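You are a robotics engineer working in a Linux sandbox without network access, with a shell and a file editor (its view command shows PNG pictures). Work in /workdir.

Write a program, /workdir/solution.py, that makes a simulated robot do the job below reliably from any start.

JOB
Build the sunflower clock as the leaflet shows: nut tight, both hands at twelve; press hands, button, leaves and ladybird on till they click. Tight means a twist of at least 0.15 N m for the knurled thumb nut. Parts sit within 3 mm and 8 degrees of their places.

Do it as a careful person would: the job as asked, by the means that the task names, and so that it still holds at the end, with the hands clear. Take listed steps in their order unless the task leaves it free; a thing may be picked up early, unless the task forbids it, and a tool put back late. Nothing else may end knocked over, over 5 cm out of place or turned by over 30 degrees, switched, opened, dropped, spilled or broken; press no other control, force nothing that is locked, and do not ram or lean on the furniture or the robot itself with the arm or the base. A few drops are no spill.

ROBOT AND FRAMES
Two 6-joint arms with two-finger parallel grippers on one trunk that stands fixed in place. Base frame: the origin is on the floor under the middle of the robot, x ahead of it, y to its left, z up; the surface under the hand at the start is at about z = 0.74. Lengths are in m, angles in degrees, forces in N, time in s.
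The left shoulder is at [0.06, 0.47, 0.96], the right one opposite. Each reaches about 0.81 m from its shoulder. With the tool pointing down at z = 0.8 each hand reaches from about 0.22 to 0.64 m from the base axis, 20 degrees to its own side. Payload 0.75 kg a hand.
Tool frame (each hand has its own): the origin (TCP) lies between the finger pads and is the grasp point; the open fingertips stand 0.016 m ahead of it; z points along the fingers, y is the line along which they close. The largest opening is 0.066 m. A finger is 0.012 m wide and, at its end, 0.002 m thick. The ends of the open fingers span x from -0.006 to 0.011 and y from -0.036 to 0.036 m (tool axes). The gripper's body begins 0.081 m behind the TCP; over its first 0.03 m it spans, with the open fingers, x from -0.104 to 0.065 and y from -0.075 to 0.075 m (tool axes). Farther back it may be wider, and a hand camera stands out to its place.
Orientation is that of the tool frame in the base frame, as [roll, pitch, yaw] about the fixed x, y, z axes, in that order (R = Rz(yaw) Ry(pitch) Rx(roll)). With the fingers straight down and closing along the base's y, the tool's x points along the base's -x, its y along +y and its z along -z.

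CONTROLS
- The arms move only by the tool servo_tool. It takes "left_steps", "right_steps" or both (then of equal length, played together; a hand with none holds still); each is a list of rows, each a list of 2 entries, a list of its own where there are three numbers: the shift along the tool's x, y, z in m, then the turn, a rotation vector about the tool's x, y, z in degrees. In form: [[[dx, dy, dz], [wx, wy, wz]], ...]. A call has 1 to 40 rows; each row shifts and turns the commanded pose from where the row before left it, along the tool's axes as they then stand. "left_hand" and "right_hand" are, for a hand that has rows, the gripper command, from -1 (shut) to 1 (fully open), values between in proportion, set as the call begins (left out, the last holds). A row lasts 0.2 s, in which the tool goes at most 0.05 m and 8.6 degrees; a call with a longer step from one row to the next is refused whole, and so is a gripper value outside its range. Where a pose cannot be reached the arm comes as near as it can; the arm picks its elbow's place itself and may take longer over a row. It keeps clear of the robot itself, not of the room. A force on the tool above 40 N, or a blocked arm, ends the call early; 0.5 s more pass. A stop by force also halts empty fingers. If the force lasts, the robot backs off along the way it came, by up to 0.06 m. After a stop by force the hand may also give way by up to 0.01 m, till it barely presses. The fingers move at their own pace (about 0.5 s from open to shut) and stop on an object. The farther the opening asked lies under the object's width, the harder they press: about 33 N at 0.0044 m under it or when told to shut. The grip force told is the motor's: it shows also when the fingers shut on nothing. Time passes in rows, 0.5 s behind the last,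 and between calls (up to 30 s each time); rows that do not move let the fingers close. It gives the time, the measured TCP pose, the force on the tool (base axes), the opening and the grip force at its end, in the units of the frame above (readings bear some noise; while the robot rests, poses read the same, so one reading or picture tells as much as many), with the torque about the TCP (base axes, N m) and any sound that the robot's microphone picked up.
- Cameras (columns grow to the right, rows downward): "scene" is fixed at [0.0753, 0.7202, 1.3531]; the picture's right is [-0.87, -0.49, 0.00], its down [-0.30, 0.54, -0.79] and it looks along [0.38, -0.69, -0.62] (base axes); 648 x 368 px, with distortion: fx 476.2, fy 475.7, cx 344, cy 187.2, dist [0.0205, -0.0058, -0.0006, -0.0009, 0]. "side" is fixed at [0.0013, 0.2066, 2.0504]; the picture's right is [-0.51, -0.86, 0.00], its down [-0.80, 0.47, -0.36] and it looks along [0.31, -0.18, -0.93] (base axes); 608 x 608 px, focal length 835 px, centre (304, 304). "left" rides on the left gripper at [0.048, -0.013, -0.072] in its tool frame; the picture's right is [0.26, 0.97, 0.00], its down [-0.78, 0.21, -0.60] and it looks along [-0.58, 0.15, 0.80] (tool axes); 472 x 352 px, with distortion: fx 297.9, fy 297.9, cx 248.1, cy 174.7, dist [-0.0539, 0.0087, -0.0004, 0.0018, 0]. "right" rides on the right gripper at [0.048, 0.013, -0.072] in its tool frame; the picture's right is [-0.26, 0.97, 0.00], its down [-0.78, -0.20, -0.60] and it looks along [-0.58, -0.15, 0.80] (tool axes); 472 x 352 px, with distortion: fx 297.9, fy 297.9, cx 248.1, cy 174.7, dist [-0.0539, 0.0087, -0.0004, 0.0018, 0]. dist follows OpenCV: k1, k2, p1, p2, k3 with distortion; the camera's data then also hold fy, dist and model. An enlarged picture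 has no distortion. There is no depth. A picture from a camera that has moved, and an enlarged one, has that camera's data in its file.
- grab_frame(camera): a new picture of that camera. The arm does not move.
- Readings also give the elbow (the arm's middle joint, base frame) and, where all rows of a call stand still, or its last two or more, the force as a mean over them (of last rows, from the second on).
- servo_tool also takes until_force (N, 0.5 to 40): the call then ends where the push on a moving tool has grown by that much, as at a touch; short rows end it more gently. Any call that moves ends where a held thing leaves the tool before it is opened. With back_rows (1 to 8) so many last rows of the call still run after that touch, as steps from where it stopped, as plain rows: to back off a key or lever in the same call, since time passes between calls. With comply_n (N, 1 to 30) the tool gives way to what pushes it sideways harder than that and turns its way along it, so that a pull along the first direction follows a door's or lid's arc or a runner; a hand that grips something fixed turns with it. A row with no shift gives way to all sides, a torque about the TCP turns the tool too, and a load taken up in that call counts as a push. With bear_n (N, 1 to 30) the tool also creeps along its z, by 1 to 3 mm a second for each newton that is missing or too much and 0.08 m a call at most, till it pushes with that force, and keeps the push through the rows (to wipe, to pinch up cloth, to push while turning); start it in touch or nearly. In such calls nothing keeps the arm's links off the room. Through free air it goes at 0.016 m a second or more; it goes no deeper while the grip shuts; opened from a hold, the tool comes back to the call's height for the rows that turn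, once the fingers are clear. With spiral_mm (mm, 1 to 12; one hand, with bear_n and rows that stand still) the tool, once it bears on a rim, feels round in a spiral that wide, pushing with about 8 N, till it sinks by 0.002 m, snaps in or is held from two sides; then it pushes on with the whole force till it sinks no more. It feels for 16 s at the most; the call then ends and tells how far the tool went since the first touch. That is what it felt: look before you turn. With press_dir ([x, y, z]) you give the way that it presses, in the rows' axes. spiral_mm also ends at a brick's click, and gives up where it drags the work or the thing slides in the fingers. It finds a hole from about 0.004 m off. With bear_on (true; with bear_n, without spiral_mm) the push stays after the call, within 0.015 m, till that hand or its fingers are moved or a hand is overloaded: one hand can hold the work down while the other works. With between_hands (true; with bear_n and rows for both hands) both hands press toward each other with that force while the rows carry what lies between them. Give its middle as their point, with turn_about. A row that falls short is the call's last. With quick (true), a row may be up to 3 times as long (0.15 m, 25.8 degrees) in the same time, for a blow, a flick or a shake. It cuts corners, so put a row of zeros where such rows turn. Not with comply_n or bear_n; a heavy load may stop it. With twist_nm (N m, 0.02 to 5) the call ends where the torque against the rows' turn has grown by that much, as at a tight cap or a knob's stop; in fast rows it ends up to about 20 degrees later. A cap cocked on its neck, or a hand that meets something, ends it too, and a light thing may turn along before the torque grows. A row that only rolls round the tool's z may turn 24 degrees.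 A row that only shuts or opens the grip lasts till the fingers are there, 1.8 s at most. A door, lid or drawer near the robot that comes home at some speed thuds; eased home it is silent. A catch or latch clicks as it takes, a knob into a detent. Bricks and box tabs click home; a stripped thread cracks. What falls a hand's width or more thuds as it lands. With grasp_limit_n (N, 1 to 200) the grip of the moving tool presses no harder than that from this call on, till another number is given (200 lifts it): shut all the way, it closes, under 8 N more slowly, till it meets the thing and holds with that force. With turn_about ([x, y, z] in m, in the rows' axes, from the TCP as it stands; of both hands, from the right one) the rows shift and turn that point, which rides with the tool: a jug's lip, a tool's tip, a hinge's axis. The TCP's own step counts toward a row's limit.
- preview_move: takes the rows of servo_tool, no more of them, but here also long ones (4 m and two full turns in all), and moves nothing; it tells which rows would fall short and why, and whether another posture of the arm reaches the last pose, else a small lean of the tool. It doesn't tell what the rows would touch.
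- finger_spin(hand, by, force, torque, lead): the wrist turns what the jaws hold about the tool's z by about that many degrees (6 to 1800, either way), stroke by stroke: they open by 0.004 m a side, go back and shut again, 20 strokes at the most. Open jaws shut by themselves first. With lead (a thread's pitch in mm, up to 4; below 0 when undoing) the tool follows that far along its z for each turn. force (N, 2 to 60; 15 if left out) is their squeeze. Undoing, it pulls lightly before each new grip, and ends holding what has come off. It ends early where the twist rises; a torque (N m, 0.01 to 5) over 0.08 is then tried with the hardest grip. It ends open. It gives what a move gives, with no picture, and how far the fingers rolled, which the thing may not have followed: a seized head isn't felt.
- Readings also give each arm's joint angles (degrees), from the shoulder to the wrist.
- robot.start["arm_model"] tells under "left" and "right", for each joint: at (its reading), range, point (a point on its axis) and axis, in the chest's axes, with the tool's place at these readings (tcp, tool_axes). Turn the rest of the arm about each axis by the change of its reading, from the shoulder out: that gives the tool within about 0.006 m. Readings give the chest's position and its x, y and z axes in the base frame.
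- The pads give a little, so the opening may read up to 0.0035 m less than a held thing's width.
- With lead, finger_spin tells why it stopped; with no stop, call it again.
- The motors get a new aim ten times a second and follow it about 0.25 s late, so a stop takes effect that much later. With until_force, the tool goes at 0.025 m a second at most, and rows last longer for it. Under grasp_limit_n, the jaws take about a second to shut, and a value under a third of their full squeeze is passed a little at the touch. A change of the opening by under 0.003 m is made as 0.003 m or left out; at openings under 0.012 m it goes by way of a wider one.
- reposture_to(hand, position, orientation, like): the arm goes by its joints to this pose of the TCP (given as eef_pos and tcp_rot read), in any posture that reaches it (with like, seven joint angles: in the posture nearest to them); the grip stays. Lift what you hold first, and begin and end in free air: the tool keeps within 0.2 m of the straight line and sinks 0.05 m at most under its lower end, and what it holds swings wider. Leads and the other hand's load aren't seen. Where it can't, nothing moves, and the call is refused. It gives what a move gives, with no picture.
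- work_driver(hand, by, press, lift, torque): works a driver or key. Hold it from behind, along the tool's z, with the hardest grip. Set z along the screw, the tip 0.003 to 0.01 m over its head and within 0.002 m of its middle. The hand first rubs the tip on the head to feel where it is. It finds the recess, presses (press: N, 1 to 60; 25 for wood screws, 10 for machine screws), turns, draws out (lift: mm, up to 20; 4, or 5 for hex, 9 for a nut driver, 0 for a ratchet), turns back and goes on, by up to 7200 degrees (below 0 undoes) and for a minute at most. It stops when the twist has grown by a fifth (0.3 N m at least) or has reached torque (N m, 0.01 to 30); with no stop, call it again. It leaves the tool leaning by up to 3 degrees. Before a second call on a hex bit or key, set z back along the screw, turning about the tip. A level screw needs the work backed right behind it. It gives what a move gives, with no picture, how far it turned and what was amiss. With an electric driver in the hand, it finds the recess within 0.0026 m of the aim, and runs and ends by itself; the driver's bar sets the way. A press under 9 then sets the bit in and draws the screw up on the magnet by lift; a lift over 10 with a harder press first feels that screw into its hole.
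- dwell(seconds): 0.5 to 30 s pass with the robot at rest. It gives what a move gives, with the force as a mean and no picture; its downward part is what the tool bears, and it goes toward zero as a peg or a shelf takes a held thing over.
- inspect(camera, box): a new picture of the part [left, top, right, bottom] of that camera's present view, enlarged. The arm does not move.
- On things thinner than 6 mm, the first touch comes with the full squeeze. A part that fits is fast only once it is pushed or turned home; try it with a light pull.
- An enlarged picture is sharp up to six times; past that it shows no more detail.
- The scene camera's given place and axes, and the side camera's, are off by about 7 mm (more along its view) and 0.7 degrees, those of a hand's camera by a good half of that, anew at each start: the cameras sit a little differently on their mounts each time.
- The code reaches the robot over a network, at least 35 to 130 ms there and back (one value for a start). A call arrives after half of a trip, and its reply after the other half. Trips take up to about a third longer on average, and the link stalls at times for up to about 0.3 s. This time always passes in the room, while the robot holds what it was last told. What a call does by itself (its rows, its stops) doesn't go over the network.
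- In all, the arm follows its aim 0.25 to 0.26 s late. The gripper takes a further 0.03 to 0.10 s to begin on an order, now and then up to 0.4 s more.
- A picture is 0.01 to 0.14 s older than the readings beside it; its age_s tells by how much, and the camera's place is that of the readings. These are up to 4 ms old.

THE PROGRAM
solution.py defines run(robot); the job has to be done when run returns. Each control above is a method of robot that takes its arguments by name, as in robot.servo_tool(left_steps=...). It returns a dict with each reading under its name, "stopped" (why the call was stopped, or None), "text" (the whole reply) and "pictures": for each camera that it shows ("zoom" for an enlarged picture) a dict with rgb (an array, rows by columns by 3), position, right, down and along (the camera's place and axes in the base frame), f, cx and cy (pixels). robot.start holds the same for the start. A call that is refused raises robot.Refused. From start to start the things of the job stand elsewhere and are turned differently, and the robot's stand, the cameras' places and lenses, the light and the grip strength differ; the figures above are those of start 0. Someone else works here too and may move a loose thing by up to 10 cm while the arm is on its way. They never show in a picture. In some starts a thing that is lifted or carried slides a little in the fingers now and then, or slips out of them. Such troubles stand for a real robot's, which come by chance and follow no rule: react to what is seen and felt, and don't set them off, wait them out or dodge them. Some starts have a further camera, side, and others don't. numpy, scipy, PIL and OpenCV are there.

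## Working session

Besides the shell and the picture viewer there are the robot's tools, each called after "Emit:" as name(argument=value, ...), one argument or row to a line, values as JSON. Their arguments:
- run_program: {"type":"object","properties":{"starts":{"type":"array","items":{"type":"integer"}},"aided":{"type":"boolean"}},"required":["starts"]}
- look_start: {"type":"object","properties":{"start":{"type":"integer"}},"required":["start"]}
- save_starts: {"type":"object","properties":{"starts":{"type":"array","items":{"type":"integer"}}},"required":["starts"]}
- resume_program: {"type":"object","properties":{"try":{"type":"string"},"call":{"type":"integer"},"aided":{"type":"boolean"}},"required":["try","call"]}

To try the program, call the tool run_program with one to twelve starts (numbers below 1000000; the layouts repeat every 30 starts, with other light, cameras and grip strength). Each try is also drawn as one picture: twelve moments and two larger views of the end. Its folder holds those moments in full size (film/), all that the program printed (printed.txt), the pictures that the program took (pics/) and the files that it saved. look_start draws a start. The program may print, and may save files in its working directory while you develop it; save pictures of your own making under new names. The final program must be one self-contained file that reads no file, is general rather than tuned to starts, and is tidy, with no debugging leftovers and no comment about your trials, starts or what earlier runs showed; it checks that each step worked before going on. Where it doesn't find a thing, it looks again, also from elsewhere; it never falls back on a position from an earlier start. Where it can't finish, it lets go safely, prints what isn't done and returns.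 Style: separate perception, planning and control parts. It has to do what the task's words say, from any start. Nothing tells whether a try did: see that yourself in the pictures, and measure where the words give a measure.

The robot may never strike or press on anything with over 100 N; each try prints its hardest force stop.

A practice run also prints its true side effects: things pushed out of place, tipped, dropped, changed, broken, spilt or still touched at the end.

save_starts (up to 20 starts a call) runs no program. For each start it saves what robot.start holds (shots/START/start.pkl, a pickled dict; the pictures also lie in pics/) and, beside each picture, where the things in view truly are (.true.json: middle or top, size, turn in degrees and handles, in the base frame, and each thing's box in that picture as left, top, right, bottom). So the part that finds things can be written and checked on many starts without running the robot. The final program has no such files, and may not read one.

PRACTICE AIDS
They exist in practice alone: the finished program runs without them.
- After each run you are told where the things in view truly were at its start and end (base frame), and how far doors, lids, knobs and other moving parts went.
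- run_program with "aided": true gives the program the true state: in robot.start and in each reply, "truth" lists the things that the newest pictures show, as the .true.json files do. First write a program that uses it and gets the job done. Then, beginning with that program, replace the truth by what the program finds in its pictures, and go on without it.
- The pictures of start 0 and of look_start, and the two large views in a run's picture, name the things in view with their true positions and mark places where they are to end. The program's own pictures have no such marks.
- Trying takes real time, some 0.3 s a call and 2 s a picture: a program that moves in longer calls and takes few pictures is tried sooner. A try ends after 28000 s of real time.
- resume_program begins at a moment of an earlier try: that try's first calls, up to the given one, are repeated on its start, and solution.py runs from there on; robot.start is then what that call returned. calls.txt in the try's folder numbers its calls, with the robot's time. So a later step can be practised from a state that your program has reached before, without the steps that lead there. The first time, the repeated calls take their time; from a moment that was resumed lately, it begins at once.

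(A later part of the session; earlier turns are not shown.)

```bash
cd /workdir; cat src/20_track.py src/22_colour.py
```

```text
# =============================================================================
# Perception: fitting shapes to the edges in pictures
# =============================================================================

class Frame:
    """A pose relative to a parent frame. An anchor is a pose that the frame is known to stay near."""

    def __init__(self, local, parent=None):
        self.local, self.parent, self.anchor = local, parent, None

    def world(self):
        return self.local if self.parent is None else self.parent.world() @ self.local

    def chain(self):
        return [self] + (self.parent.chain() if self.parent else [])

    def attach(self, parent):
        """Makes the frame ride on another one, or on none, from where it is."""
        self.local = self.world() if parent is None else inverse(parent.world()) @ self.world()
        self.parent, self.anchor = parent, None


class Body:
    """Solids that ride on a frame."""

    def __init__(self, solids, frame):
        self.solids, self.frame = solids, frame
        self.hull = np.vstack([solid.hull_points() for solid in solids])
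        self.middle = (self.hull.min(0) + self.hull.max(0)) / 2
        self.radius = norm(self.hull - self.middle).max()

    def world_hull(self):
        return apply(self.frame.world(), self.hull)

    def hides(self, points, eye):
        """Which of the world points the body hides from the eye."""
        to_body = inverse(self.frame.world())
        points, eye = apply(to_body, points), apply(to_body, eye)
        near = np.flatnonzero(norm(np.cross(unit(points - eye), self.middle - eye)) < self.radius)
        result = np.zeros(len(points), bool)
        if len(near):
            result[near] = np.any([solid.hides(points[near], eye) for solid in self.solids], axis=0)
        return result


def balance(normals):
    """Weights, summing to one, under which edges of a rare direction count as much as those of a common one."""
    weights = (normals @ np.linalg.inv(normals.T @ normals + 15 * np.eye(2)) * normals).sum(1)
    return weights / max(weights.sum(), 1e-9)


def hidden(points, eye, bodies):
    return np.any([body.hides(points, eye) for body in bodies], axis=0)


class View:
    """An enlarged picture, which has no distortion, and the frame of the camera that took it."""

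    def __init__(self, picture, frame):
        self.rgb = np.asarray(picture['rgb'])
        self.image = cv2.GaussianBlur(self.rgb.astype(np.float32), (0, 0), 0.7)
        self.focal = float(picture['f'])
        self.centre = np.array([picture['cx'], picture['cy']], float) - 0.5
        self.size = np.array(self.rgb.shape[1::-1])
        self.frame = frame
        self.fields = {}

    def eye(self):
        return self.frame.world()[:3, 3]

    def project(self, points):
        local = apply(inverse(self.frame.world()), points)
        return self.centre + self.focal * local[..., :2] / np.maximum(local[..., 2:], 1e-3)

    def inside(self, pixels, margin=0):
        return ((pixels >= margin) & (pixels <= self.size - 1 - margin)).all(-1)

    def scale_at(self, point):
        """Pixels per metre."""
        return self.focal / max(norm(point - self.eye()), 0.03)

    def sample(self, pixels):
        pixels = np.ascontiguousarray(pixels, np.float32)
        return cv2.remap(self.image, pixels[..., 0], pixels[..., 1], cv2.INTER_LINEAR, borderMode=cv2.BORDER_REPLICATE)

    def edge_fields(self, shrink, border):
        """For eight directions, how clearly each pixel of the shrunk picture lies on an edge across that direction."""
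        if (shrink, border) not in self.fields:
            image = cv2.resize(self.image, None, fx=1 / shrink, fy=1 / shrink, interpolation=cv2.INTER_AREA)
            image = cv2.GaussianBlur(image, (0, 0), 0.8)
            dx, dy = (cv2.Sobel(image, cv2.CV_32F, a, 1 - a, scale=1 / 8) for a in (1, 0))
            xx, xy, yy = (dx * dx).sum(2), (dx * dy).sum(2), (dy * dy).sum(2)
            fields = []
            for angle in np.arange(8) * np.pi / 8:
                across = np.cos(angle) ** 2 * xx + np.sin(2 * angle) * xy + np.sin(angle) ** 2 * yy
                field = across / (xx + yy + 1) * np.sqrt(np.maximum(across, 0) / (xx + yy + 150))
                fields.append(np.pad(np.float32(field), border))
            self.fields[shrink, border] = fields
        return self.fields[shrink, border]

    def best_place(self, pixels, normals, reach, zoom, spin):
        """The points as they lie best on edges, when shifted by up to reach pixels, zoomed and spun by up to that much."""
        shrink = max(1.5, round(reach / 18, 1))
        span = int(np.ceil(reach / shrink))
        fields = self.edge_fields(shrink, 2 * span)
        every = max(1, len(pixels) // 120)
        angles, weights = np.arctan2(normals[::every, 1], normals[::every, 0]), balance(normals)[::every]
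        bins = np.round(angles / np.pi * len(fields)).astype(int) % len(fields)
        middle = pixels.mean(0)
        spokes = (pixels - middle) @ [1, 1j]
        pitch = 2.5 * shrink / np.abs(spokes).max()
        grid = np.arange(-span, span + 1) / span
        nearness = 1 - 0.1 * (grid[:, None] ** 2 + grid ** 2)
        trials = []
        for a, b in itertools.product(*(np.linspace(-1, 1, 2 * n + 1) if n else [0] for n in
                                        (min(round(zoom / pitch), 5), min(round(spin / pitch), 5)))):
            moved = spokes * np.exp(a * zoom + 1j * b * spin)
            moved = middle + np.c_[moved.real, moved.imag]
            cells = np.round((moved[::every] + 0.5) / shrink - 0.5).astype(int) + span
            cells = np.clip(cells, 0, np.array(fields[0].shape[::-1]) - 2 * span - 1)
            windows = np.array([fields[k][y:y + 2 * span + 1, x:x + 2 * span + 1] for k, (x, y) in zip(bins, cells)])
            total = nearness * np.tensordot(np.float32(weights), windows, 1)
            y, x = np.unravel_index(total.argmax(), total.shape)
            trials.append((total.max() * (1 - 0.05 * (a * a + b * b)), moved + (np.array([x, y]) - span) * shrink))
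        return max(trials, key=lambda trial: trial[0])[1]


class Outline:
    """The edge points of one body that one view shows, and where the picture has them."""
    SPACING = 4.0
    MIN_CONTRAST = 3.5

    def __init__(self, view, body, hiders):
        self.view, self.body = view, body
        pose, eye = body.frame.world(), view.eye()
        self.scale = view.scale_at(apply(pose, body.middle))
        spacing = max(self.SPACING / self.scale, 0.3 * MM)
        edges = [solid.edges(apply(inverse(pose), eye), spacing) for solid in body.solids]
        points, tangents = (np.vstack(e) for e in zip(*edges))
        world = apply(pose, points)
        self.kept = np.flatnonzero(view.inside(view.project(world), 3))
        self.kept = self.kept[~hidden(world[self.kept], eye, hiders)]
        self.points, self.tangents = points[self.kept], tangents[self.kept]
        self.targets = self.normals = self.found = None

    def projected(self):
        pose = self.body.frame.world()
        pixels = self.view.project(apply(pose, self.points))
        ways = unit(self.view.project(apply(pose, self.points + 1e-4 * self.tangents)) - pixels)
        return pixels, ways[:, ::-1] * [1, -1]

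    def search(self, reach):
        """Looks along each normal, so many pixels far, for the nearest clear edge that runs the right way."""
        pixels, self.normals = self.projected()
        offsets = np.arange(-np.ceil(reach) - 2, np.ceil(reach) + 2.1, 0.5)
        lines = pixels[:, None] + offsets[None, :, None] * self.normals[:, None]
        sideways = 1.2 * (self.normals[:, ::-1] * [1, -1])[:, None]
        left, middle, right = (self.view.sample(lines + k * sideways) for k in (-1, 0, 1))
        profile = (left + middle + right) / 3
        across = norm(profile[:, 4:] - profile[:, :-4]) / 2
        lengthwise = norm(right - left)[:, 2:-2] / 2.4
        offsets = offsets[2:-2]
        before, peak, after = across[:, :-2], across[:, 1:-1], across[:, 2:]
        good = (peak >= before) & (peak > after) & (peak > self.MIN_CONTRAST) & (lengthwise[:, 1:-1] < 0.6 * peak + 1)
        merit = good * np.sqrt(np.minimum(peak, 30)) * np.exp(-(offsets[1:-1] / reach) ** 2)
        rows, best = np.arange(len(pixels)), merit.argmax(1)
        before, peak, after = before[rows, best], peak[rows, best], after[rows, best]
        offset = offsets[1:-1][best] + 0.25 * (before - after) / np.minimum(before - 2 * peak + after, -1e-6)
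        self.found = merit[rows, best] > 0
        self.targets = pixels + np.where(self.found, offset, 0)[:, None] * self.normals

    def residuals(self):
        pixels = self.view.project(apply(self.body.frame.world(), self.points))
        return ((self.targets - pixels) * self.normals).sum(1)

    def jacobians(self, free):
        """For each free frame, how far a step of it moves the points along their normals, in pixels."""
        camera = self.view.frame.world()
        world = apply(self.body.frame.world(), self.points)
        local = apply(inverse(camera), world)
        depth = local[:, 2:]
        pull = np.c_[self.normals, -(self.normals * local[:, :2]).sum(1, keepdims=True) / depth]
        pull = pull * self.view.focal / depth @ camera[:3, :3].T
        on_body, on_camera = self.body.frame.chain(), self.view.frame.chain()
        for frame in on_body + on_camera:
            sign = (frame in on_body) - (frame in on_camera)
            if sign and frame in free:
                pose = frame.world()
                yield frame, sign * np.c_[pull @ pose[:3, :3], np.cross(world - pose[:3, 3], pull) @ pose[:3, :3]]

    def noise(self):
        """How far off, in pixels, a rightly matched point may lie."""
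        return np.hypot(0.5, 0.05 * MM * self.scale)

    def matches(self):
        return self.found & (np.abs(self.residuals()) < 2 * self.noise())


class Fit:
    """Moves free frames until the edges of the tracked bodies lie on those in the views.

    The bodies come in groups that keep together. Each free frame has a slack: how far it may be from its anchor, or
    else from where it was, in mm and degrees along its own axes.
    """

    def __init__(self, views, groups, hiders, slack):
        self.views, self.groups, self.hiders = views, groups, hiders
        self.before = {frame: frame.local for frame in slack}
        self.priors = {frame: frame.local if frame.anchor is None else frame.anchor for frame in slack}
        self.slots = {frame: slice(6 * k, 6 * k + 6) for k, frame in enumerate(slack)}
        self.stiffness = np.concatenate([np.repeat([MM, DEG], 3) * slack[frame] for frame in slack]) ** -2.0
        self.outlines = []

    def visible(self, views, bodies):
        outlines = [Outline(view, body, self.hiders) for view in views for body in bodies]
        return [outline for outline in outlines if len(outline.points) >= 6]

    def catch(self, reach, spin=4 * DEG):
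        """Brings each group within a few pixels of where the views show it, from that far off."""
        caught, farthest = [], 0
        for view, group in itertools.product(self.views, self.groups):
            outlines = self.visible([view], group)
            if sum(len(outline.points) for outline in outlines) < 20:
                continue
            pixels, normals = (np.vstack(values) for values in zip(*(outline.projected() for outline in outlines)))
            reach_pixels = reach * outlines[0].scale
            targets = view.best_place(pixels, normals, reach_pixels, reach_pixels / view.focal, spin)
            farthest = max(farthest, norm(targets - pixels).max())
            for outline in outlines:
                count = len(outline.points)
                outline.normals, outline.found = outline.projected()[1], np.ones(count, bool)
                outline.targets, targets = targets[:count], targets[count:]
            caught += outlines
        for softness in np.geomspace(farthest + 3, 3, 5):
            self.step(caught, softness)
        return self

    def refine(self, reaches=(10, 6, 3, 2)):
        """Searches for the edges, so many pixels far in each round, and closes in on them."""
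        for reach in reaches:
            self.outlines = self.visible(self.views, sum(self.groups, []))
            for outline in self.outlines:
                outline.search(max(reach, 3 * outline.noise()))
            for softness in (reach / 2, reach / 3, reach / 4):
                self.step(self.outlines, softness)
        return self

    def solve(self, reach, spin=4 * DEG, starts=()):
        """Tries from where things are expected and from the starts, then from farther off, till every view bears
        every group out. A start gives other poses to some frames. The best try stays.
        """
        tries = []
        for begins, far, enough in ((({}, *starts), 0, 0.62), (({},), reach, 0.5), (({},), 2 * reach, 0)):
            for begin in begins:
                self.place({**self.before, **begin})
                if far:
                    self.catch(far, spin)
                shares = self.refine((9, 6, 3, 2)).shares() or [0]
                merit = (np.mean(shares) + min(shares)) / 2 - 0.02 * bool(tries)
                tries.append((merit, min(shares), {frame: frame.local for frame in self.before}, self.outlines))
            _, worst, poses, self.outlines = max(tries, key=lambda attempt: attempt[0])
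            if worst >= enough:
                break
        self.place(poses)
        return self

    def step(self, outlines, softness):
        """One robust Gauss-Newton step."""
        normal = np.diag(self.stiffness)
        gradient = -self.stiffness * np.concatenate([step_between(p, frame.local) for frame, p in self.priors.items()])
        for outline in outlines:
            residuals = outline.residuals()
            spread = max(outline.noise(), softness)
            weights = outline.found / (1 + (residuals / (1.5 * spread)) ** 2) ** 2 / (2 * min(spread, 3)) ** 2
            rows = np.zeros((len(residuals), len(gradient)))
            for frame, block in outline.jacobians(self.slots):
                rows[:, self.slots[frame]] = block
            normal += rows.T @ (rows * weights[:, None])
            gradient += rows.T @ (weights * residuals)
        step = np.linalg.solve(normal, gradient)
        for frame, slot in self.slots.items():
            frame.local = nudge(frame.local, step[slot])

    def support(self, group, view):
        """The share of the group's edge points that the view bears out, and their number."""
        outlines = [outline for outline in self.outlines if outline.body in group and outline.view is view]
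        if not outlines:
            return 0.0, 0
        matches = np.concatenate([outline.matches() for outline in outlines])
        return matches @ balance(np.vstack([outline.normals for outline in outlines])), len(matches)

    def shares(self):
        supports = [self.support(group, view) for view, group in itertools.product(self.views, self.groups)]
        return [share for share, count in supports if count >= 30]

    def agreement(self, group):
        """How well the views bear the group out; little where they hardly show it."""
        shares, counts = np.array([self.support(group, view) for view in self.views]).T
        weights = np.minimum(counts, 100)
        return shares @ weights / max(weights.sum(), 20)

    def keep(self, least=0.5):
        """Whether the pictures bear out every group; if not, the frames go back to where they were."""
        kept = (all(self.agreement(group) >= least for group in self.groups)
                and all(share >= 0.6 * least for share in self.shares()))
        if not kept:
            self.place(self.before)
        return kept

    @staticmethod
    def place(poses):
        for frame, pose in poses.items():
            frame.local = pose


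# =============================================================================
# Perception: spotting parts by their colour
# =============================================================================

# Colours as multiples of the table's red, green and blue, which takes out the light and the camera's cast.
COLOURS = {
    'table': [(1, 1, 1), (0.6, 0.6, 0.6)],
    'dark': [(0.15, 0.15, 0.15)],
    'white': [(1.6, 1.75, 1.9)],
    'green': [(0.4, 0.88, 0.69)],
    'orange': [(1.48, 0.95, 0.47)],
    'yellow': [(1.47, 1.34, 0.45)],
    'brown': [(0.69, 0.55, 0.47), (0.45, 0.33, 0.3)],
    'ochre': [(1.14, 1.03, 0.66), (1.55, 1.55, 1.02)],
    'red': [(1.14, 0.4, 0.47)],
    'blue': [(0.34, 0.56, 1.38)],
    'slate': [(0.5, 0.7, 1.0)],
}
PLAIN = ('table', 'dark', 'white')

CELL = 1.5 * MM
MAP_CORNER, MAP_SHAPE = np.array([0.1, -0.5]), (760, 440)


def cells_of(points):
    """Rows and columns on the map of the table."""
    cells = np.clip(np.round((points[..., :2] - MAP_CORNER) / CELL).astype(int), 0, np.array(MAP_SHAPE[::-1]) - 1)
    return cells[..., 1], cells[..., 0]


def look_up(table_map, points):
    return table_map[cells_of(points)]


def disc_mask(radius):
    return cv2.getStructuringElement(cv2.MORPH_ELLIPSE, (2 * round(radius / CELL) + 1,) * 2)


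def colour_features(rgb):
    red, green, blue = np.moveaxis(np.log(np.asarray(rgb, np.float32) + 0.05), -1, 0)
    return np.stack([red - green, blue - green, 0.3 * green], -1)


def table_colour(view):
    """The commonest light colour that the view has where the kit lies."""
    points = [(x, y, TABLE_Z) for x in np.arange(0.28, 0.55, 0.01) for y in np.arange(-0.2, 0.35, 0.01)]
    pixels = view.project(np.array(points))
    colours = view.sample(pixels[view.inside(pixels)][None])[0]
    colours = colours[colours.min(1) > 50]
    features = colour_features(colours / 128)
    alike = norm(features[:, None] - features) < 0.06
    return np.median(colours[alike[alike.sum(1).argmax()]], axis=0)


class ColourView:
    """A view with a colour's name for each pixel."""

    def __init__(self, view, table):
        self.view = view
        names, samples = zip(*[(name, sample) for name in COLOURS for sample in COLOURS[name]])
        features = colour_features(view.image / table)
        self.names = np.array(names)
        self.labels = np.argmin([((features - f) ** 2).sum(-1) for f in colour_features(samples)], axis=0)

    def mask(self, colours):
        return np.isin(self.names, colours)[self.labels].astype(np.uint8)

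    def from_above(self, mask, height):
        """The mask on the map of the table, for things of that height."""
        to_camera = inverse(self.view.frame.world())
        plane = to_camera[:3] @ np.array([[CELL, 0, MAP_CORNER[0]], [0, CELL, MAP_CORNER[1]],
                                          [0, 0, TABLE_Z + height], [0, 0, 1]])
        lens = np.array([[self.view.focal, 0, self.view.centre[0]], [0, self.view.focal, self.view.centre[1]], [0, 0, 1]])
        top = cv2.warpPerspective(mask * np.float32(1), lens @ plane, MAP_SHAPE[::-1],
                                  flags=cv2.INTER_LINEAR | cv2.WARP_INVERSE_MAP)
        rows, columns = np.ogrid[:MAP_SHAPE[0], :MAP_SHAPE[1]]
        depth = plane[2, 0] * columns + plane[2, 1] * rows + plane[2, 2]
        return ((top > 0.5) & (depth > 0) & (depth < 0.65)).astype(np.uint8)

    def candidates(self, kind, lift=0.0):
        """Poses on the table where, that far above it, the part's colour has about its shape; the best first."""
        top = self.from_above(self.mask(kind.colours), lift + 0.8 * kind.solids[0].top)
        stencils = stencils_of(kind)
        reach = len(stencils[0][1]) // 2
        area = (stencils[0][1] > 0).sum()
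        count, _, boxes, _ = cv2.connectedComponentsWithStats(cv2.dilate(top, disc_mask(CELL)))
        padded = np.pad(np.float32(top), 2 * reach)
        found = []
        for left, upper, width, height, size in boxes[1:]:
            if size > 0.45 * area:
                margin = reach // 3
                window = padded[upper + reach - margin:upper + height + 3 * reach + margin,
                                left + reach - margin:left + width + 3 * reach + margin]
                peaks = [(*cv2.minMaxLoc(cv2.matchTemplate(window, stencil, cv2.TM_CCORR))[1::2], yaw)
                         for yaw, stencil in stencils]
                merit, cell, yaw = max(peaks)
                place = MAP_CORNER + (np.add(cell, (left, upper)) - margin) * CELL
                found.append((merit, flat_pose(*place, TABLE_Z, yaw)))
        paper = cv2.blur(np.float32(self.from_above(self.mask(['white']), 0)), (35, 35))
        return [pose for merit, pose in sorted(found, key=lambda item: -item[0])
                if merit > 0.35 and look_up(paper, pose[:3, 3]) < 0.35]

    def share(self, body, colours, hiders):
        """How much of the body's visible top has one of the colours."""
        points = apply(body.frame.world(), body.kind.skin)
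        pixels = self.view.project(points)
        shown = self.view.inside(pixels) & ~hidden(points, self.view.eye(), hiders)
        columns, rows = np.round(pixels[shown]).astype(int).T
        return self.mask(colours)[rows, columns].sum() / max(shown.sum(), len(points) / 8)


@functools.lru_cache(maxsize=None)
def stencils_of(kind):
    """For some turns of the part, weights that count for its footprint and against what lies round it."""
    reach = int((norm(kind.skin[:, :2]).max() + 10 * MM) / CELL)
    grid = np.dstack([*np.meshgrid(*[np.arange(-reach, reach + 1) * CELL] * 2), np.full((2 * reach + 1,) * 2, MM)])
    period = 30 if len(kind.lookalikes) > 1 else kind.period
    stencils = []
    for yaw in np.arange(0, max(period, 1), min(10, max(period, 1) / 6 if period else 10)) * DEG:
        points = apply(flat_pose(0, 0, 0, -yaw), grid)
        inside = np.any([solid.contains(points) for solid in kind.solids], axis=0).astype(np.uint8)
        around = cv2.dilate(inside, disc_mask(8 * MM)) - cv2.dilate(inside, disc_mask(2 * MM))
        stencils.append((yaw, np.float32(inside / inside.sum() - around / around.sum())))
    return stencils
```

```bash
cd /workdir; cat src/10_kit.py; cat dev/nw.py; cat dev/hook.py
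```

```text
# =============================================================================
# The kit and the gripper (sizes in mm)
# =============================================================================

def turned(points, degrees):
    return np.asarray(points, float) @ turn(UP * degrees * DEG)[:2, :2].T


def arc(radius, start, end, count):
    angles = np.linspace(start, end, count)
    return radius * np.c_[np.cos(angles), np.sin(angles)]


def mirrored(half):
    """A petal or leaf along x from its upper edge, which starts at the tip."""
    return [(u, -v) for u, v in half[:0:-1]] + half


def house(half_width, eaves, ridge, top, bottom):
    return [(-half_width, bottom), (half_width, bottom), (half_width, eaves),
            (ridge, top), (-ridge, top), (-half_width, eaves)]


def petal_ring(petal, phase):
    outline = np.vstack([turned(petal, phase + 30 * k) for k in range(12)])
    return [Prism(outline, [house(14.7, 5.3, 5.3, 15.7, -12.7)], 0, 10.55)]


def washer(radius, hole, thickness):
    return [Prism(circle(radius), [circle(hole, 24)], 0, thickness)]


def knurled_washer():
    teeth = circle(1, 48) * np.tile([13.4, 12.5], 24)[:, None]
    return [Prism(teeth, [circle(4.65, 24)], 0, 9.75)]


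def clock_hand(length, hole):
    neck = np.arcsin(4.4 / 8.9)
    arrow = [(4.4, length - 16.9), (7.4, length - 15), (0, length), (-7.4, length - 15), (-4.4, length - 16.9)]
    return [Prism([*arrow, *arc(8.9, np.pi / 2 + neck, 2.5 * np.pi - neck, 32)], [circle(hole, 24)], 0, 8.95)]


def leaf_pair():
    leaf = mirrored([(69.1, 0), (61.5, 5.75), (54, 10), (45, 13.8), (34, 15.8), (23, 14), (15.5, 10.4), (8.5, 4.55)])
    return washer(10.35, 3.66, 11.75) + [Prism(turned(leaf, angle), [], 0.15, 11.75) for angle in (10, 190)]


SHAFT_TIP, BOSS_TOP, PEG_TIP = 94.4, 43, 30.8


def stalk_shape():
    neck = np.arcsin(15 / 46.8)
    plate = [(-15, -160), (15, -160), *arc(46.8, neck - np.pi / 2, 1.5 * np.pi - neck, 64)]
    shaft = [[(3.85, 41.3), (3.85, 64)], [(2.67, 64), (2.67, 77.8)], [(1.93, 77.8), (1.93, 88.2)],
             [(1.3, 88.2), (1.3, 92.9), (0.8, SHAFT_TIP)]]
    return ([Prism(plate, [], 0, 21.5), Prism(house(14, 5, 5.8, 14.07, -12), [], 21.5, 41.3)]
            + [Lathe(profile) for profile in shaft]
            + [Lathe([(2.93, 21.5), (2.93, 28.8), (1.44, PEG_TIP)], (0, y)) for y in (-112, -144)])


@dataclass(frozen=True)
class Pinch:
    """Where the fingertips take a part: their middle, the bearing of the tool's x axis, and the part's width there."""
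    x: float
    y: float
    z: float
    bearing: float
    width: float
    cost: float = 0.0


@dataclass(eq=False)
class Kind:
    """A part of the kit. Its frame has its origin at the foot of its hole and, once built in, the stalk's axes."""
    name: str
    colours: tuple
    solids: list
    period: int             # the turn in degrees after which it looks the same; 0 if it is round
    pinches: list
    seat: tuple = ()        # where its origin ends on the stalk
    gates: tuple = ()       # on its way down: the height of each tip or shoulder that may catch it
    clicks: bool = False
    lookalikes: tuple = ()  # other poses in which its outline is nearly the same
    thread: float = 0.0     # how far above its seat it stays until it is screwed down

    def skin(self):
        """Points spread over its upper side."""
        hull = np.vstack([solid.hull_points() for solid in self.solids])
        spacing = max(2 * MM, np.ptp(hull[:, :2], axis=0).max() / 40)
        axes = [np.arange(low + spacing / 2, high, spacing) for low, high in zip(hull.min(0)[:2], hull.max(0)[:2])]
        heights = np.arange(0.5 * MM, 0.05, 0.5 * MM)
        grid = np.stack(np.meshgrid(*axes, heights), -1).reshape(-1, len(heights), 3)
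        filled = np.any([s.contains(grid) & (heights > s.bottom) & (heights < s.top) for s in self.solids], axis=0)
        return np.c_[grid[:, 0, :2], (filled * heights).max(1) + 0.7 * MM][filled.any(1)]

    def rim(self):
        """Its skin, and points all along its upper edges."""
        edges = [solid.edges(np.array([0.3, 0, 1.0]), 3 * MM)[0] for solid in self.solids]
        return np.vstack([self.skin[::2], *edges])

    @property
    def rest(self):
        return self.seat[2] + self.thread

    @property
    def tip(self):
        """The height of its post."""
        return PEG_TIP if self.seat[1] else SHAFT_TIP

    @property
    def bite(self):
        """How far below a gate it has to be, to be surely past it."""
        return 3 if BOSS_TOP in self.gates else 1.5

    def seat_pose(self):
        return pose_of(np.array(self.seat) * MM)

    def misturn(self, yaw):
        """How far that turn is from the nearest one that looks like none."""
        return wrap(yaw, self.period * DEG) if self.period else 0.0


def rim_pinches(width):
    return [Pinch(0, 0, 3, bearing, width) for bearing in range(0, 360, 15)]


def hub_pinches(axis, width, blind=0.0):
    """Across a hub with arms along the axis; blind is the cost of having the first arm right under the camera."""
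    return [Pinch(0, 0, 3, bearing + skew, width, cost + abs(skew) / 8)
            for bearing, cost in ((axis, blind), (axis + 180, 0)) for skew in (0, -20, 20)]


def petal_pinches(phase, radius, width):
    """Across each pair of neighbouring petals, where their outer edges run parallel."""
    return [Pinch(*turned((radius, 0), bearing), 1.5, bearing, width) for bearing in range(phase, 360, 30)]


PETAL_TURNS = tuple(flat_pose(0, 0, 0, angle * DEG) for angle in range(30, 360, 30))

STALK = Kind('stalk', ('green',), stalk_shape(), 360,
             [Pinch(0, y, 5, bearing, 30, -y / 40) for y in (-72, -90, -108, -128, -150) for bearing in (90, 270)]
             + [Pinch(0, -3, 25, bearing, 28, 3) for bearing in (90, 270)]
             + [Pinch(0, 1, 25, bearing, 26, 3) for bearing in (0, 180)])
RING = Kind('large petal ring', ('orange',),
            petal_ring(mirrored([(81.9, 0), (72.8, 7.4), (60.7, 11.7), (49.3, 12.4), (38.4, 9.6)]), 15),
            360, petal_pinches(0, 66, 53), (0, 0, 22), (BOSS_TOP,), lookalikes=PETAL_TURNS)
DIAL = Kind('numbered petal ring', ('yellow',),
            petal_ring(mirrored([(73.9, 0), (65.75, 7.5), (54.8, 11.65), (46, 12.3)])[:-1], 0),
            360, petal_pinches(15, 60.5, 50), (0, 0, 33), (BOSS_TOP,), lookalikes=PETAL_TURNS)
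DISC = Kind('seed disc', ('brown',), washer(27.9, 4.68, 11.6), 0, rim_pinches(56), (0, 0, 44), (SHAFT_TIP, 77.8, 64))
NUT = Kind('thumb nut', ('ochre', 'white', 'yellow'), knurled_washer(), 0, rim_pinches(26), (0, 0, 56),
           (SHAFT_TIP, 77.8, 64), thread=5)
HOUR = Kind('hour hand', ('red',), clock_hand(40.9, 2.9), 360,
            hub_pinches(90, 18, 1.5) + [Pinch(0, 16, 3, bearing, 50, 15) for bearing in (0, 180)], (0, 0, 69),
            (SHAFT_TIP, 88.2, 77.8), clicks=True, lookalikes=(flat_pose(0, 32 * MM, 0, np.pi),))
MINUTE = Kind('minute hand', ('blue',), clock_hand(63.9, 2.31), 360, hub_pinches(90, 18, 1.5), (0, 0, 79),
              (SHAFT_TIP, 88.2), clicks=True, lookalikes=(flat_pose(0, 55 * MM, 0, np.pi),))
BUTTON = Kind('button', ('ochre', 'yellow'), [Lathe([(7.53, 0), (7.53, 8.9), (5.88, 11.65), (2.8, 13.5), (0.2, 13.85)])],
              0, rim_pinches(15), (0, 0, 89), (SHAFT_TIP,), clicks=True)
LEAVES = Kind('leaf pair', ('green',), leaf_pair(), 180, hub_pinches(10, 21), (0, -112, 22), (PEG_TIP,), clicks=True)
LADYBIRD = Kind('ladybird', ('red',), [Lathe([(11.6, 0), (11.6, 9.3), (10.15, 13.4), (6.7, 16.5), (0.2, 17.6)])],
                0, rim_pinches(23), (0, -144, 22), (PEG_TIP,), clicks=True)
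STEPS = (RING, DIAL, DISC, NUT, HOUR, MINUTE, BUTTON, LEAVES, LADYBIRD)
KIT = (STALK, *STEPS)
STEM_END = Pinch(0, -152, 6, 270, 30)

FULL_OPENING = 66 * MM
FINGERTIPS = np.array([4.0, 0.0, 15.0]) * MM


def box_corners(xs, ys, zs):
    return list(itertools.product(xs, ys, zs))


def finger_shape(side):
    """The blade of the finger on that side of the tool's y, with the inner face of its tip at y = 0."""
    return Block(box_corners((-0.8, 9.1), (-0.1 * side, 1.55 * side), (14,)),
                 box_corners((-14.2, 16.8), (3.5 * side, 17.9 * side), (-24,)))


def finger_root(side):
    return Block([], box_corners((-14.2, 16.8), (3.5 * side, 17.9 * side), (-24,))
                 + box_corners((-28, 27), (5 * side, 24 * side), (-62,)))


PALM = Block([], box_corners((-104, 30), (-75, 75), (-81, -130)))
CAMERA_HOUSING = Block([], box_corners((34, 66), (-28, 28), (-68, -110)))
import sys,json,pickle,glob; sys.path.insert(0,'/workdir/dev')
from lg import *; from mont import montage
for f in sorted(glob.glob('/workdir/src/*.py')): exec(compile(open(f).read(),f,'exec'))
exec(open('/workdir/dev/common.py').read())
np.set_printoptions(precision=2,suppress=True,linewidth=200)
def layout(s):
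    T={}
    for f in glob.glob(f'/workdir/shots/{s%30}/pics/*.true.json'):
        d=json.load(open(f))
        for t in (d if isinstance(d,list) else d.get('things',d)): T[t['name']]=t
    return T
def undist(c):
    K=np.array([[c['f'],0,c['cx']-0.5],[0,c.get('fy',c['f']),c['cy']-0.5],[0,0,1]]); K2=K.copy(); K2[1,1]=c['f']
    d=dict(c); d['rgb']=cv2.undistort(c['rgb'],K,np.array(c['dist']),None,K2); return d
class Fake:
    Refused=KeyError
    def __init__(s,n): s.start=pickle.load(open(f'/workdir/shots/{n}/start.pkl','rb'))
exec(open('/workdir/dev/hook.py').read())
import os
Dev.log=sys.stdout; OVS=[]
def _overlay(fit,label): OVS.append(_picture(fit,label))
_note=Arm.note
Arm.note=lambda s,r: r and _note(s,r)
class Replay:
    Refused=KeyError
    def __init__(s,shots): s.shots=[dict(p,rgb=cv2.imdecode(p['rgb'],1)) if 'rgb' in p else p for p in shots]; s.k=0
    def dwell(s,**kw):
        if 'rgb' in s.shots[s.k]: return None
        s.k+=1; return s.shots[s.k-1]
    def inspect(s,**kw): s.k+=1; return {'pictures':{'zoom':s.shots[s.k-1]}}
def record(path):
    name,state,shots,truth=pickle.load(open(path,'rb')); r=Replay(shots); scene,a,k=loads(state,r)
    return name,scene,a,k,r,truth
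def replay(path):
    name,scene,a,k,r,truth=record(path); return getattr(scene,name)(*a,**k),scene,a
def recs(run,pat='*'): return sorted(glob.glob(f'/workdir/runs/{run}/rec/{pat}.pkl'))
class Cropper:
    """Answers inspect from one recorded full picture."""
    def __init__(s): s.shot=None
    def dwell(s,**kw): return None
    def inspect(s,camera,box):
        p=dict(s.shot); H,W=p['rgb'].shape[:2]; l,t,r,b=box; z=min(W/(r-l),H/(b-t))
        p['rgb']=cv2.warpAffine(p['rgb'],np.array([[z,0,(0.5-l)*z-0.5],[0,z,(0.5-t)*z-0.5]]),(int((r-l)*z),int((b-t)*z)),flags=cv2.INTER_CUBIC)
        p.update(f=p['f']*z,cx=(p['cx']-l)*z,cy=(p['cy']-t)*z); return {'pictures':{'zoom':p}}


# ---- development hook ----
import os, pickle, time, sys, traceback
np.set_printoptions(precision=2, suppress=True, linewidth=220)
class Dev:
    calls = 0; truth = {}; log = None; images = 0; job = None; overlays = True; shots = None
def note(*words):
    print(f'[{Dev.calls}]', *[f'{w:.2f}' if isinstance(w, float) else w for w in words], file=Dev.log, flush=True)
class Spy:
    def __init__(self, robot):
        self.robot = robot; self.start = robot.start; self.Refused = robot.Refused; self.absorb(robot.start)
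    def absorb(self, r):
        for t in r.get('truth') or []: Dev.truth[t['name']] = dict(t, call=Dev.calls)
    def __getattr__(self, name):
        def call(**kw):
            Dev.calls += 1
            r = getattr(self.robot, name)(**kw); self.absorb(r)
            if name == 'inspect' and Dev.shots is not None:
                Dev.shots.append(dict(r['pictures']['zoom'], rgb=cv2.imencode('.png', r['pictures']['zoom']['rgb'])[1]))
            if name == 'dwell' and Dev.shots is not None:
                Dev.shots.append({k: v for k, v in r.items() if k not in ('pictures', 'truth')})
            if name == 'dwell' and 'heard' in r['text']: note('  . dwell', [l for l in r['text'].split('\n') if 'heard' in l])
            if name not in ('inspect', 'grab_frame', 'dwell'):
                side = kw.get('hand') or ('left' if 'left_steps' in kw else 'right')
                opts = {k: (round(v, 2) if isinstance(v, float) else v) for k, v in kw.items() if 'steps' not in k}
                extra = [l for l in r['text'].split('\n') if not l.startswith(('left_', 'right_', 'clock', 'chest', 'left joints', 'right joints'))]
                note('  .', name[:6], side[0], len(kw.get(side + '_steps', [])), opts or '', 't', r.get('clock'), 'F', r.get(side + '_contact_force'),
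                     r.get(side + '_mean force', ''), 'M', r.get(side + '_moment'), 'gap', r.get(side + '_finger_gap') * 1e3, 'STOP ' + r['stopped'] if r['stopped'] else '', ' | '.join(extra))
            return r
        return call
def _picture(fit, label):
    return np.hstack([draw(v, fit.outlines, 1, f'{Dev.calls} {label} ' + ' '.join(f'{fit.support(g, v)[0]:.2f}' for g in fit.groups)) for v in fit.views])
def _overlay(fit, label):
    Dev.images += 1
    if Dev.overlays: cv2.imwrite(f'ov/{Dev.calls:04d}_{Dev.images:04d}_{label}.jpg', _picture(fit, label), [1, 88])
_keep = Fit.keep
def _spy_keep(self, *a, **k):
    names = '+'.join(g[0].kind.name.split()[0] if hasattr(g[0], 'kind') else 'f' for g in self.groups)
    label = sys._getframe(1).f_code.co_name + '_' + names
    _overlay(self, label); shares = ' '.join(f'{self.support(g, v)[0]:.2f}' for v in self.views for g in self.groups)
    kept = _keep(self, *a, **k)
    note('  ~' if kept else '  ? FAILED', label, shares, 'tries', getattr(self, 'rounds', 0))
    return kept
Fit.keep = _spy_keep
_refine = Fit.refine
def _spy_refine(self, *a):
    self.rounds = getattr(self, 'rounds', 0) + 1
    return _refine(self, *a)
Fit.refine = _spy_refine
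def _traced(cls, name):
    f = getattr(cls, name)
    def g(self, *a, **k):
        words = [x.kind.name if isinstance(x, Part) else x.name if isinstance(x, Kind) else x.side if isinstance(x, Arm) else
                 f'{x.arm.side} tilt {np.arccos(-x.hold[2, 2]) / DEG:.0f} cost {x.cost:.1f}' if isinstance(x, Move) else '' for x in a]
        note('>>', name, *words)
        try: return f(self, *a, **k)
        except Setback as e:
            if not hasattr(e, 'told'): note('!! setback', name, e); e.told = True
            raise
    setattr(cls, name, g)
_follow = Arm.follow; MOVES = []
def _spy_follow(self, path, pace=1.0, free=True, **k):
    b, c = self.joints.copy(), self.command.copy(); ran = _follow(self, path, pace, free, **k)
    MOVES.append(dict(call=Dev.calls, side=self.side, before=b, c0=c, path=np.array(path), command=self.command.copy(), after=self.joints.copy(), free=free, ran=ran, pace=pace, lead=self.lead.copy()))
    return ran
Arm.follow = _spy_follow
def compare(job, kinds=None):
    for name, t in Dev.truth.items():
        if name in KINDS and (kinds is None or KINDS[name] in kinds):
            p = job.scene.parts.get(KINDS[name])
            if p is None: note('   missing', name); continue
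            d = step_between(truth_pose(t), p.pose) / U; per = p.kind.period
            note('   ', name, f'cert {p.certainty:.2f}', (p.pose[:3, 3] - truth_pose(t)[:3, 3]) / MM, f'{wrap(d[5], per) if per else 0:.1f}', 'at', t['call'], t['centre'], t['foot_top_z'], 'tilt', t['tilt'])
import io
def dumps(thing):
    solids = {id(k.solids): i for i, k in enumerate(KIT)}
    class P(pickle.Pickler):
        def persistent_id(self, o):
            if isinstance(o, Kind): return ('kind', KIT.index(o))
            if isinstance(o, list) and id(o) in solids: return ('solids', solids[id(o)])
            if isinstance(o, Spy) or type(o).__name__ == 'Replay': return ('robot', 0)
            if isinstance(o, ColourView): return ('none', 0)
            if isinstance(o, type) and o.__name__ == 'Refused': return ('refused', 0)
            if isinstance(o, dict) and 'clock' in o and 'text' in o: return ('reply', repr({k: v for k, v in o.items() if k in ('stopped', 'text')}))
            if isinstance(o, type) and globals().get(o.__name__) is o and o.__module__ == Job.__module__: return ('class', o.__name__)
        def reducer_override(self, o):
            if type(o).__module__ == Job.__module__ and not isinstance(o, type) and not callable(o): return (object.__new__, (type(o),), o.__dict__)
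            return NotImplemented
    f = io.BytesIO(); P(f).dump(thing); return f.getvalue()
def loads(data, robot):
    class Q(pickle.Unpickler):
        def persistent_load(self, k):
            return {'kind': lambda: KIT[k[1]], 'solids': lambda: KIT[k[1]].solids, 'robot': lambda: robot, 'none': lambda: None, 'refused': lambda: robot.Refused, 'reply': lambda: eval(k[1]), 'class': lambda: globals()[k[1]]}[k[0]]()
    return Q(io.BytesIO(data)).load()
def checkpoint(job, name):
    open(f'state_{Dev.calls:04d}_{name}.pkl', 'wb').write(dumps(job))
def restore(path, robot):
    Dev.calls = int(os.path.basename(path).split('_')[1])
    return loads(open(path, 'rb').read(), robot)
def _recorded(name):
    f = getattr(Scene, name)
    def g(self, *a, **k):
        if Dev.shots is not None: return f(self, *a, **k)
        state = dumps((self, a, k)); Dev.shots = []; first = Dev.calls + 1
        try: return f(self, *a, **k)
        finally:
            what = next((x.kind.name.split()[0] for x in a if isinstance(x, Part)), '')
            pickle.dump((name, state, Dev.shots, dict(Dev.truth)), open(f'rec/{first:04d}_{name}_{what}.pkl', 'wb')); Dev.shots = None
    setattr(Scene, name, g)
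def _after(cls, name, fn):
    f = getattr(cls, name)
    def g(self, *a, **k):
        try: return f(self, *a, **k)
        finally: fn(self, *a)
    setattr(cls, name, g)
def true_state(job):
    job.handler.arms[0].robot.grab_frame(camera='scene')
    T = {KINDS[n]: t for n, t in Dev.truth.items() if n in KINDS}
    if STALK not in T: return
    S = truth_pose(T[STALK]); note('   truth stalk', S[:3, 3] / MM, yaw_of(S) / DEG, 'tilt', T[STALK]['tilt'], 'mine', job.scene.stalk.pose[:3, 3] / MM, yaw_of(job.scene.stalk.pose) / DEG)
    for k in STEPS:
        if k in T:
            r = inverse(S) @ truth_pose(T[k]); p = job.scene.parts[k]
            if r[2, 3] > 5 * MM or T[k]['tilt'] > 3 or not p.loose:
                if k is Dev.current or Dev.current is None: note('   truth', k.name, r[:3, 3] / MM, f'{yaw_of(r) / DEG:.1f}', 'tilt', T[k]['tilt'], 'age', Dev.calls - T[k]['call'], 'mine', p.frame.local[:3, 3] / MM, f'{yaw_of(p.frame.local) / DEG:.1f} {tilt_of(p.frame.local) / DEG:.1f}')
def _stepped(job, kind):
    Dev.current = kind
    if Dev.truth: true_state(job)
    if sys.exc_info()[0] is None:
        checkpoint(job, kind.name.split()[0] + ('_tight' if kind is NUT and job.tight else ''))
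def _surveyed(h):
    if Dev.truth: h.arms[0].robot.grab_frame(camera='scene')
    words = []
    for k, p in h.scene.parts.items():
        t = next((t for n, t in Dev.truth.items() if KINDS.get(n) is k), None)
        if p.loose: words.append(f'{k.name[:4]} {p.certainty:.2f}' + (f'/{norm((p.pose - truth_pose(t))[:3, 3]) / MM:.0f}' if t else ''))
    note('   found', *words, 'offsets', *[np.degrees(a.bias).round(1) for a in h.arms])
def run(robot):
    os.makedirs('ov', exist_ok=True); os.makedirs('rec', exist_ok=True); Dev.log = open('log.txt', 'w'); t0 = time.time()
    for cls, names in ((Handler, 'survey take set_down relay place_stalk let_go post_lookout inspect_seat'), (Job, 'step'), (Fitting, 'aim lower release'), (Tightening, 'stroke')):
        for name in names.split(): _traced(cls, name)
    _after(Job, 'step', _stepped); _after(Handler, 'survey', _surveyed)
    _after(Fitting, 'look', lambda f, *a: note('   at', (f.offset() / U).round(1), f'h {f.height() / MM:.1f}', 'corr', *[(step_between(a.tool.anchor, a.pose) / U).round(1) for a in (f.arm, f.observer)]))
    _after(Fitting, 'pass_gate', lambda f, g: note(f'   gate {g / MM:.0f} end'))
    _after(Arm, 'settle', lambda a, goal, point, *t: note('   settled', ((apply(a.pose, point) - apply(goal, point)) / MM).round(1), f'{norm(turn_vector(inverse(goal) @ a.pose)) / DEG:.1f}'))
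    _after(Scene, 'add', lambda s, g: g.maybe_aloft and note('   aloft', g.part.kind.name, f'{g.certainty:.2f}', ((inverse(s.stalk.pose) @ g.place())[:3, 3] / MM).round(1), f'yaw {yaw_of(inverse(s.stalk.pose) @ g.place()) / DEG:.0f} tilt {tilt_of(g.place()) / DEG:.0f}'))
    _after(Arm, 'feel', lambda a, *t: note('   felt'))
    _after(Scene, 'find_on_post', lambda s, arms, p: note('   on post', (p.frame.local[:3, 3] / MM).round(1), f'yaw {yaw_of(p.frame.local) / DEG:.1f} tilt {tilt_of(p.frame.local) / DEG:.1f}'))
    _after(Tightening, 'look', lambda t: note('   nut', (t.nut.frame.local[:3, 3] / MM).round(1), 'tool', (step_between(t.round_nut(yaw_of(t.turner.pose @ HANGING)), t.turner.pose) / U).round(1)))
    _after(Handler, 'check_hold', lambda h, arm, part: note('   hold', (step_between(inverse(h.origins[part].hold), part.frame.local) / U).round(1), f'gap {arm.gap / MM:.1f}'))
    for name in ('sight', 'sight_held', 'spot', 'spot_aloft', 'watch', 'calibrate', 'review'):
        if hasattr(Scene, name): _recorded(name)
    try: experiment(Spy(robot))
    except Exception:
        note(traceback.format_exc()); print(traceback.format_exc()[-150:])
    pickle.dump(MOVES, open('moves.pkl', 'wb'))
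    print('calls', Dev.calls, 'real', round(time.time() - t0), 'cpu', round(time.process_time()))
Dev.current = None
```

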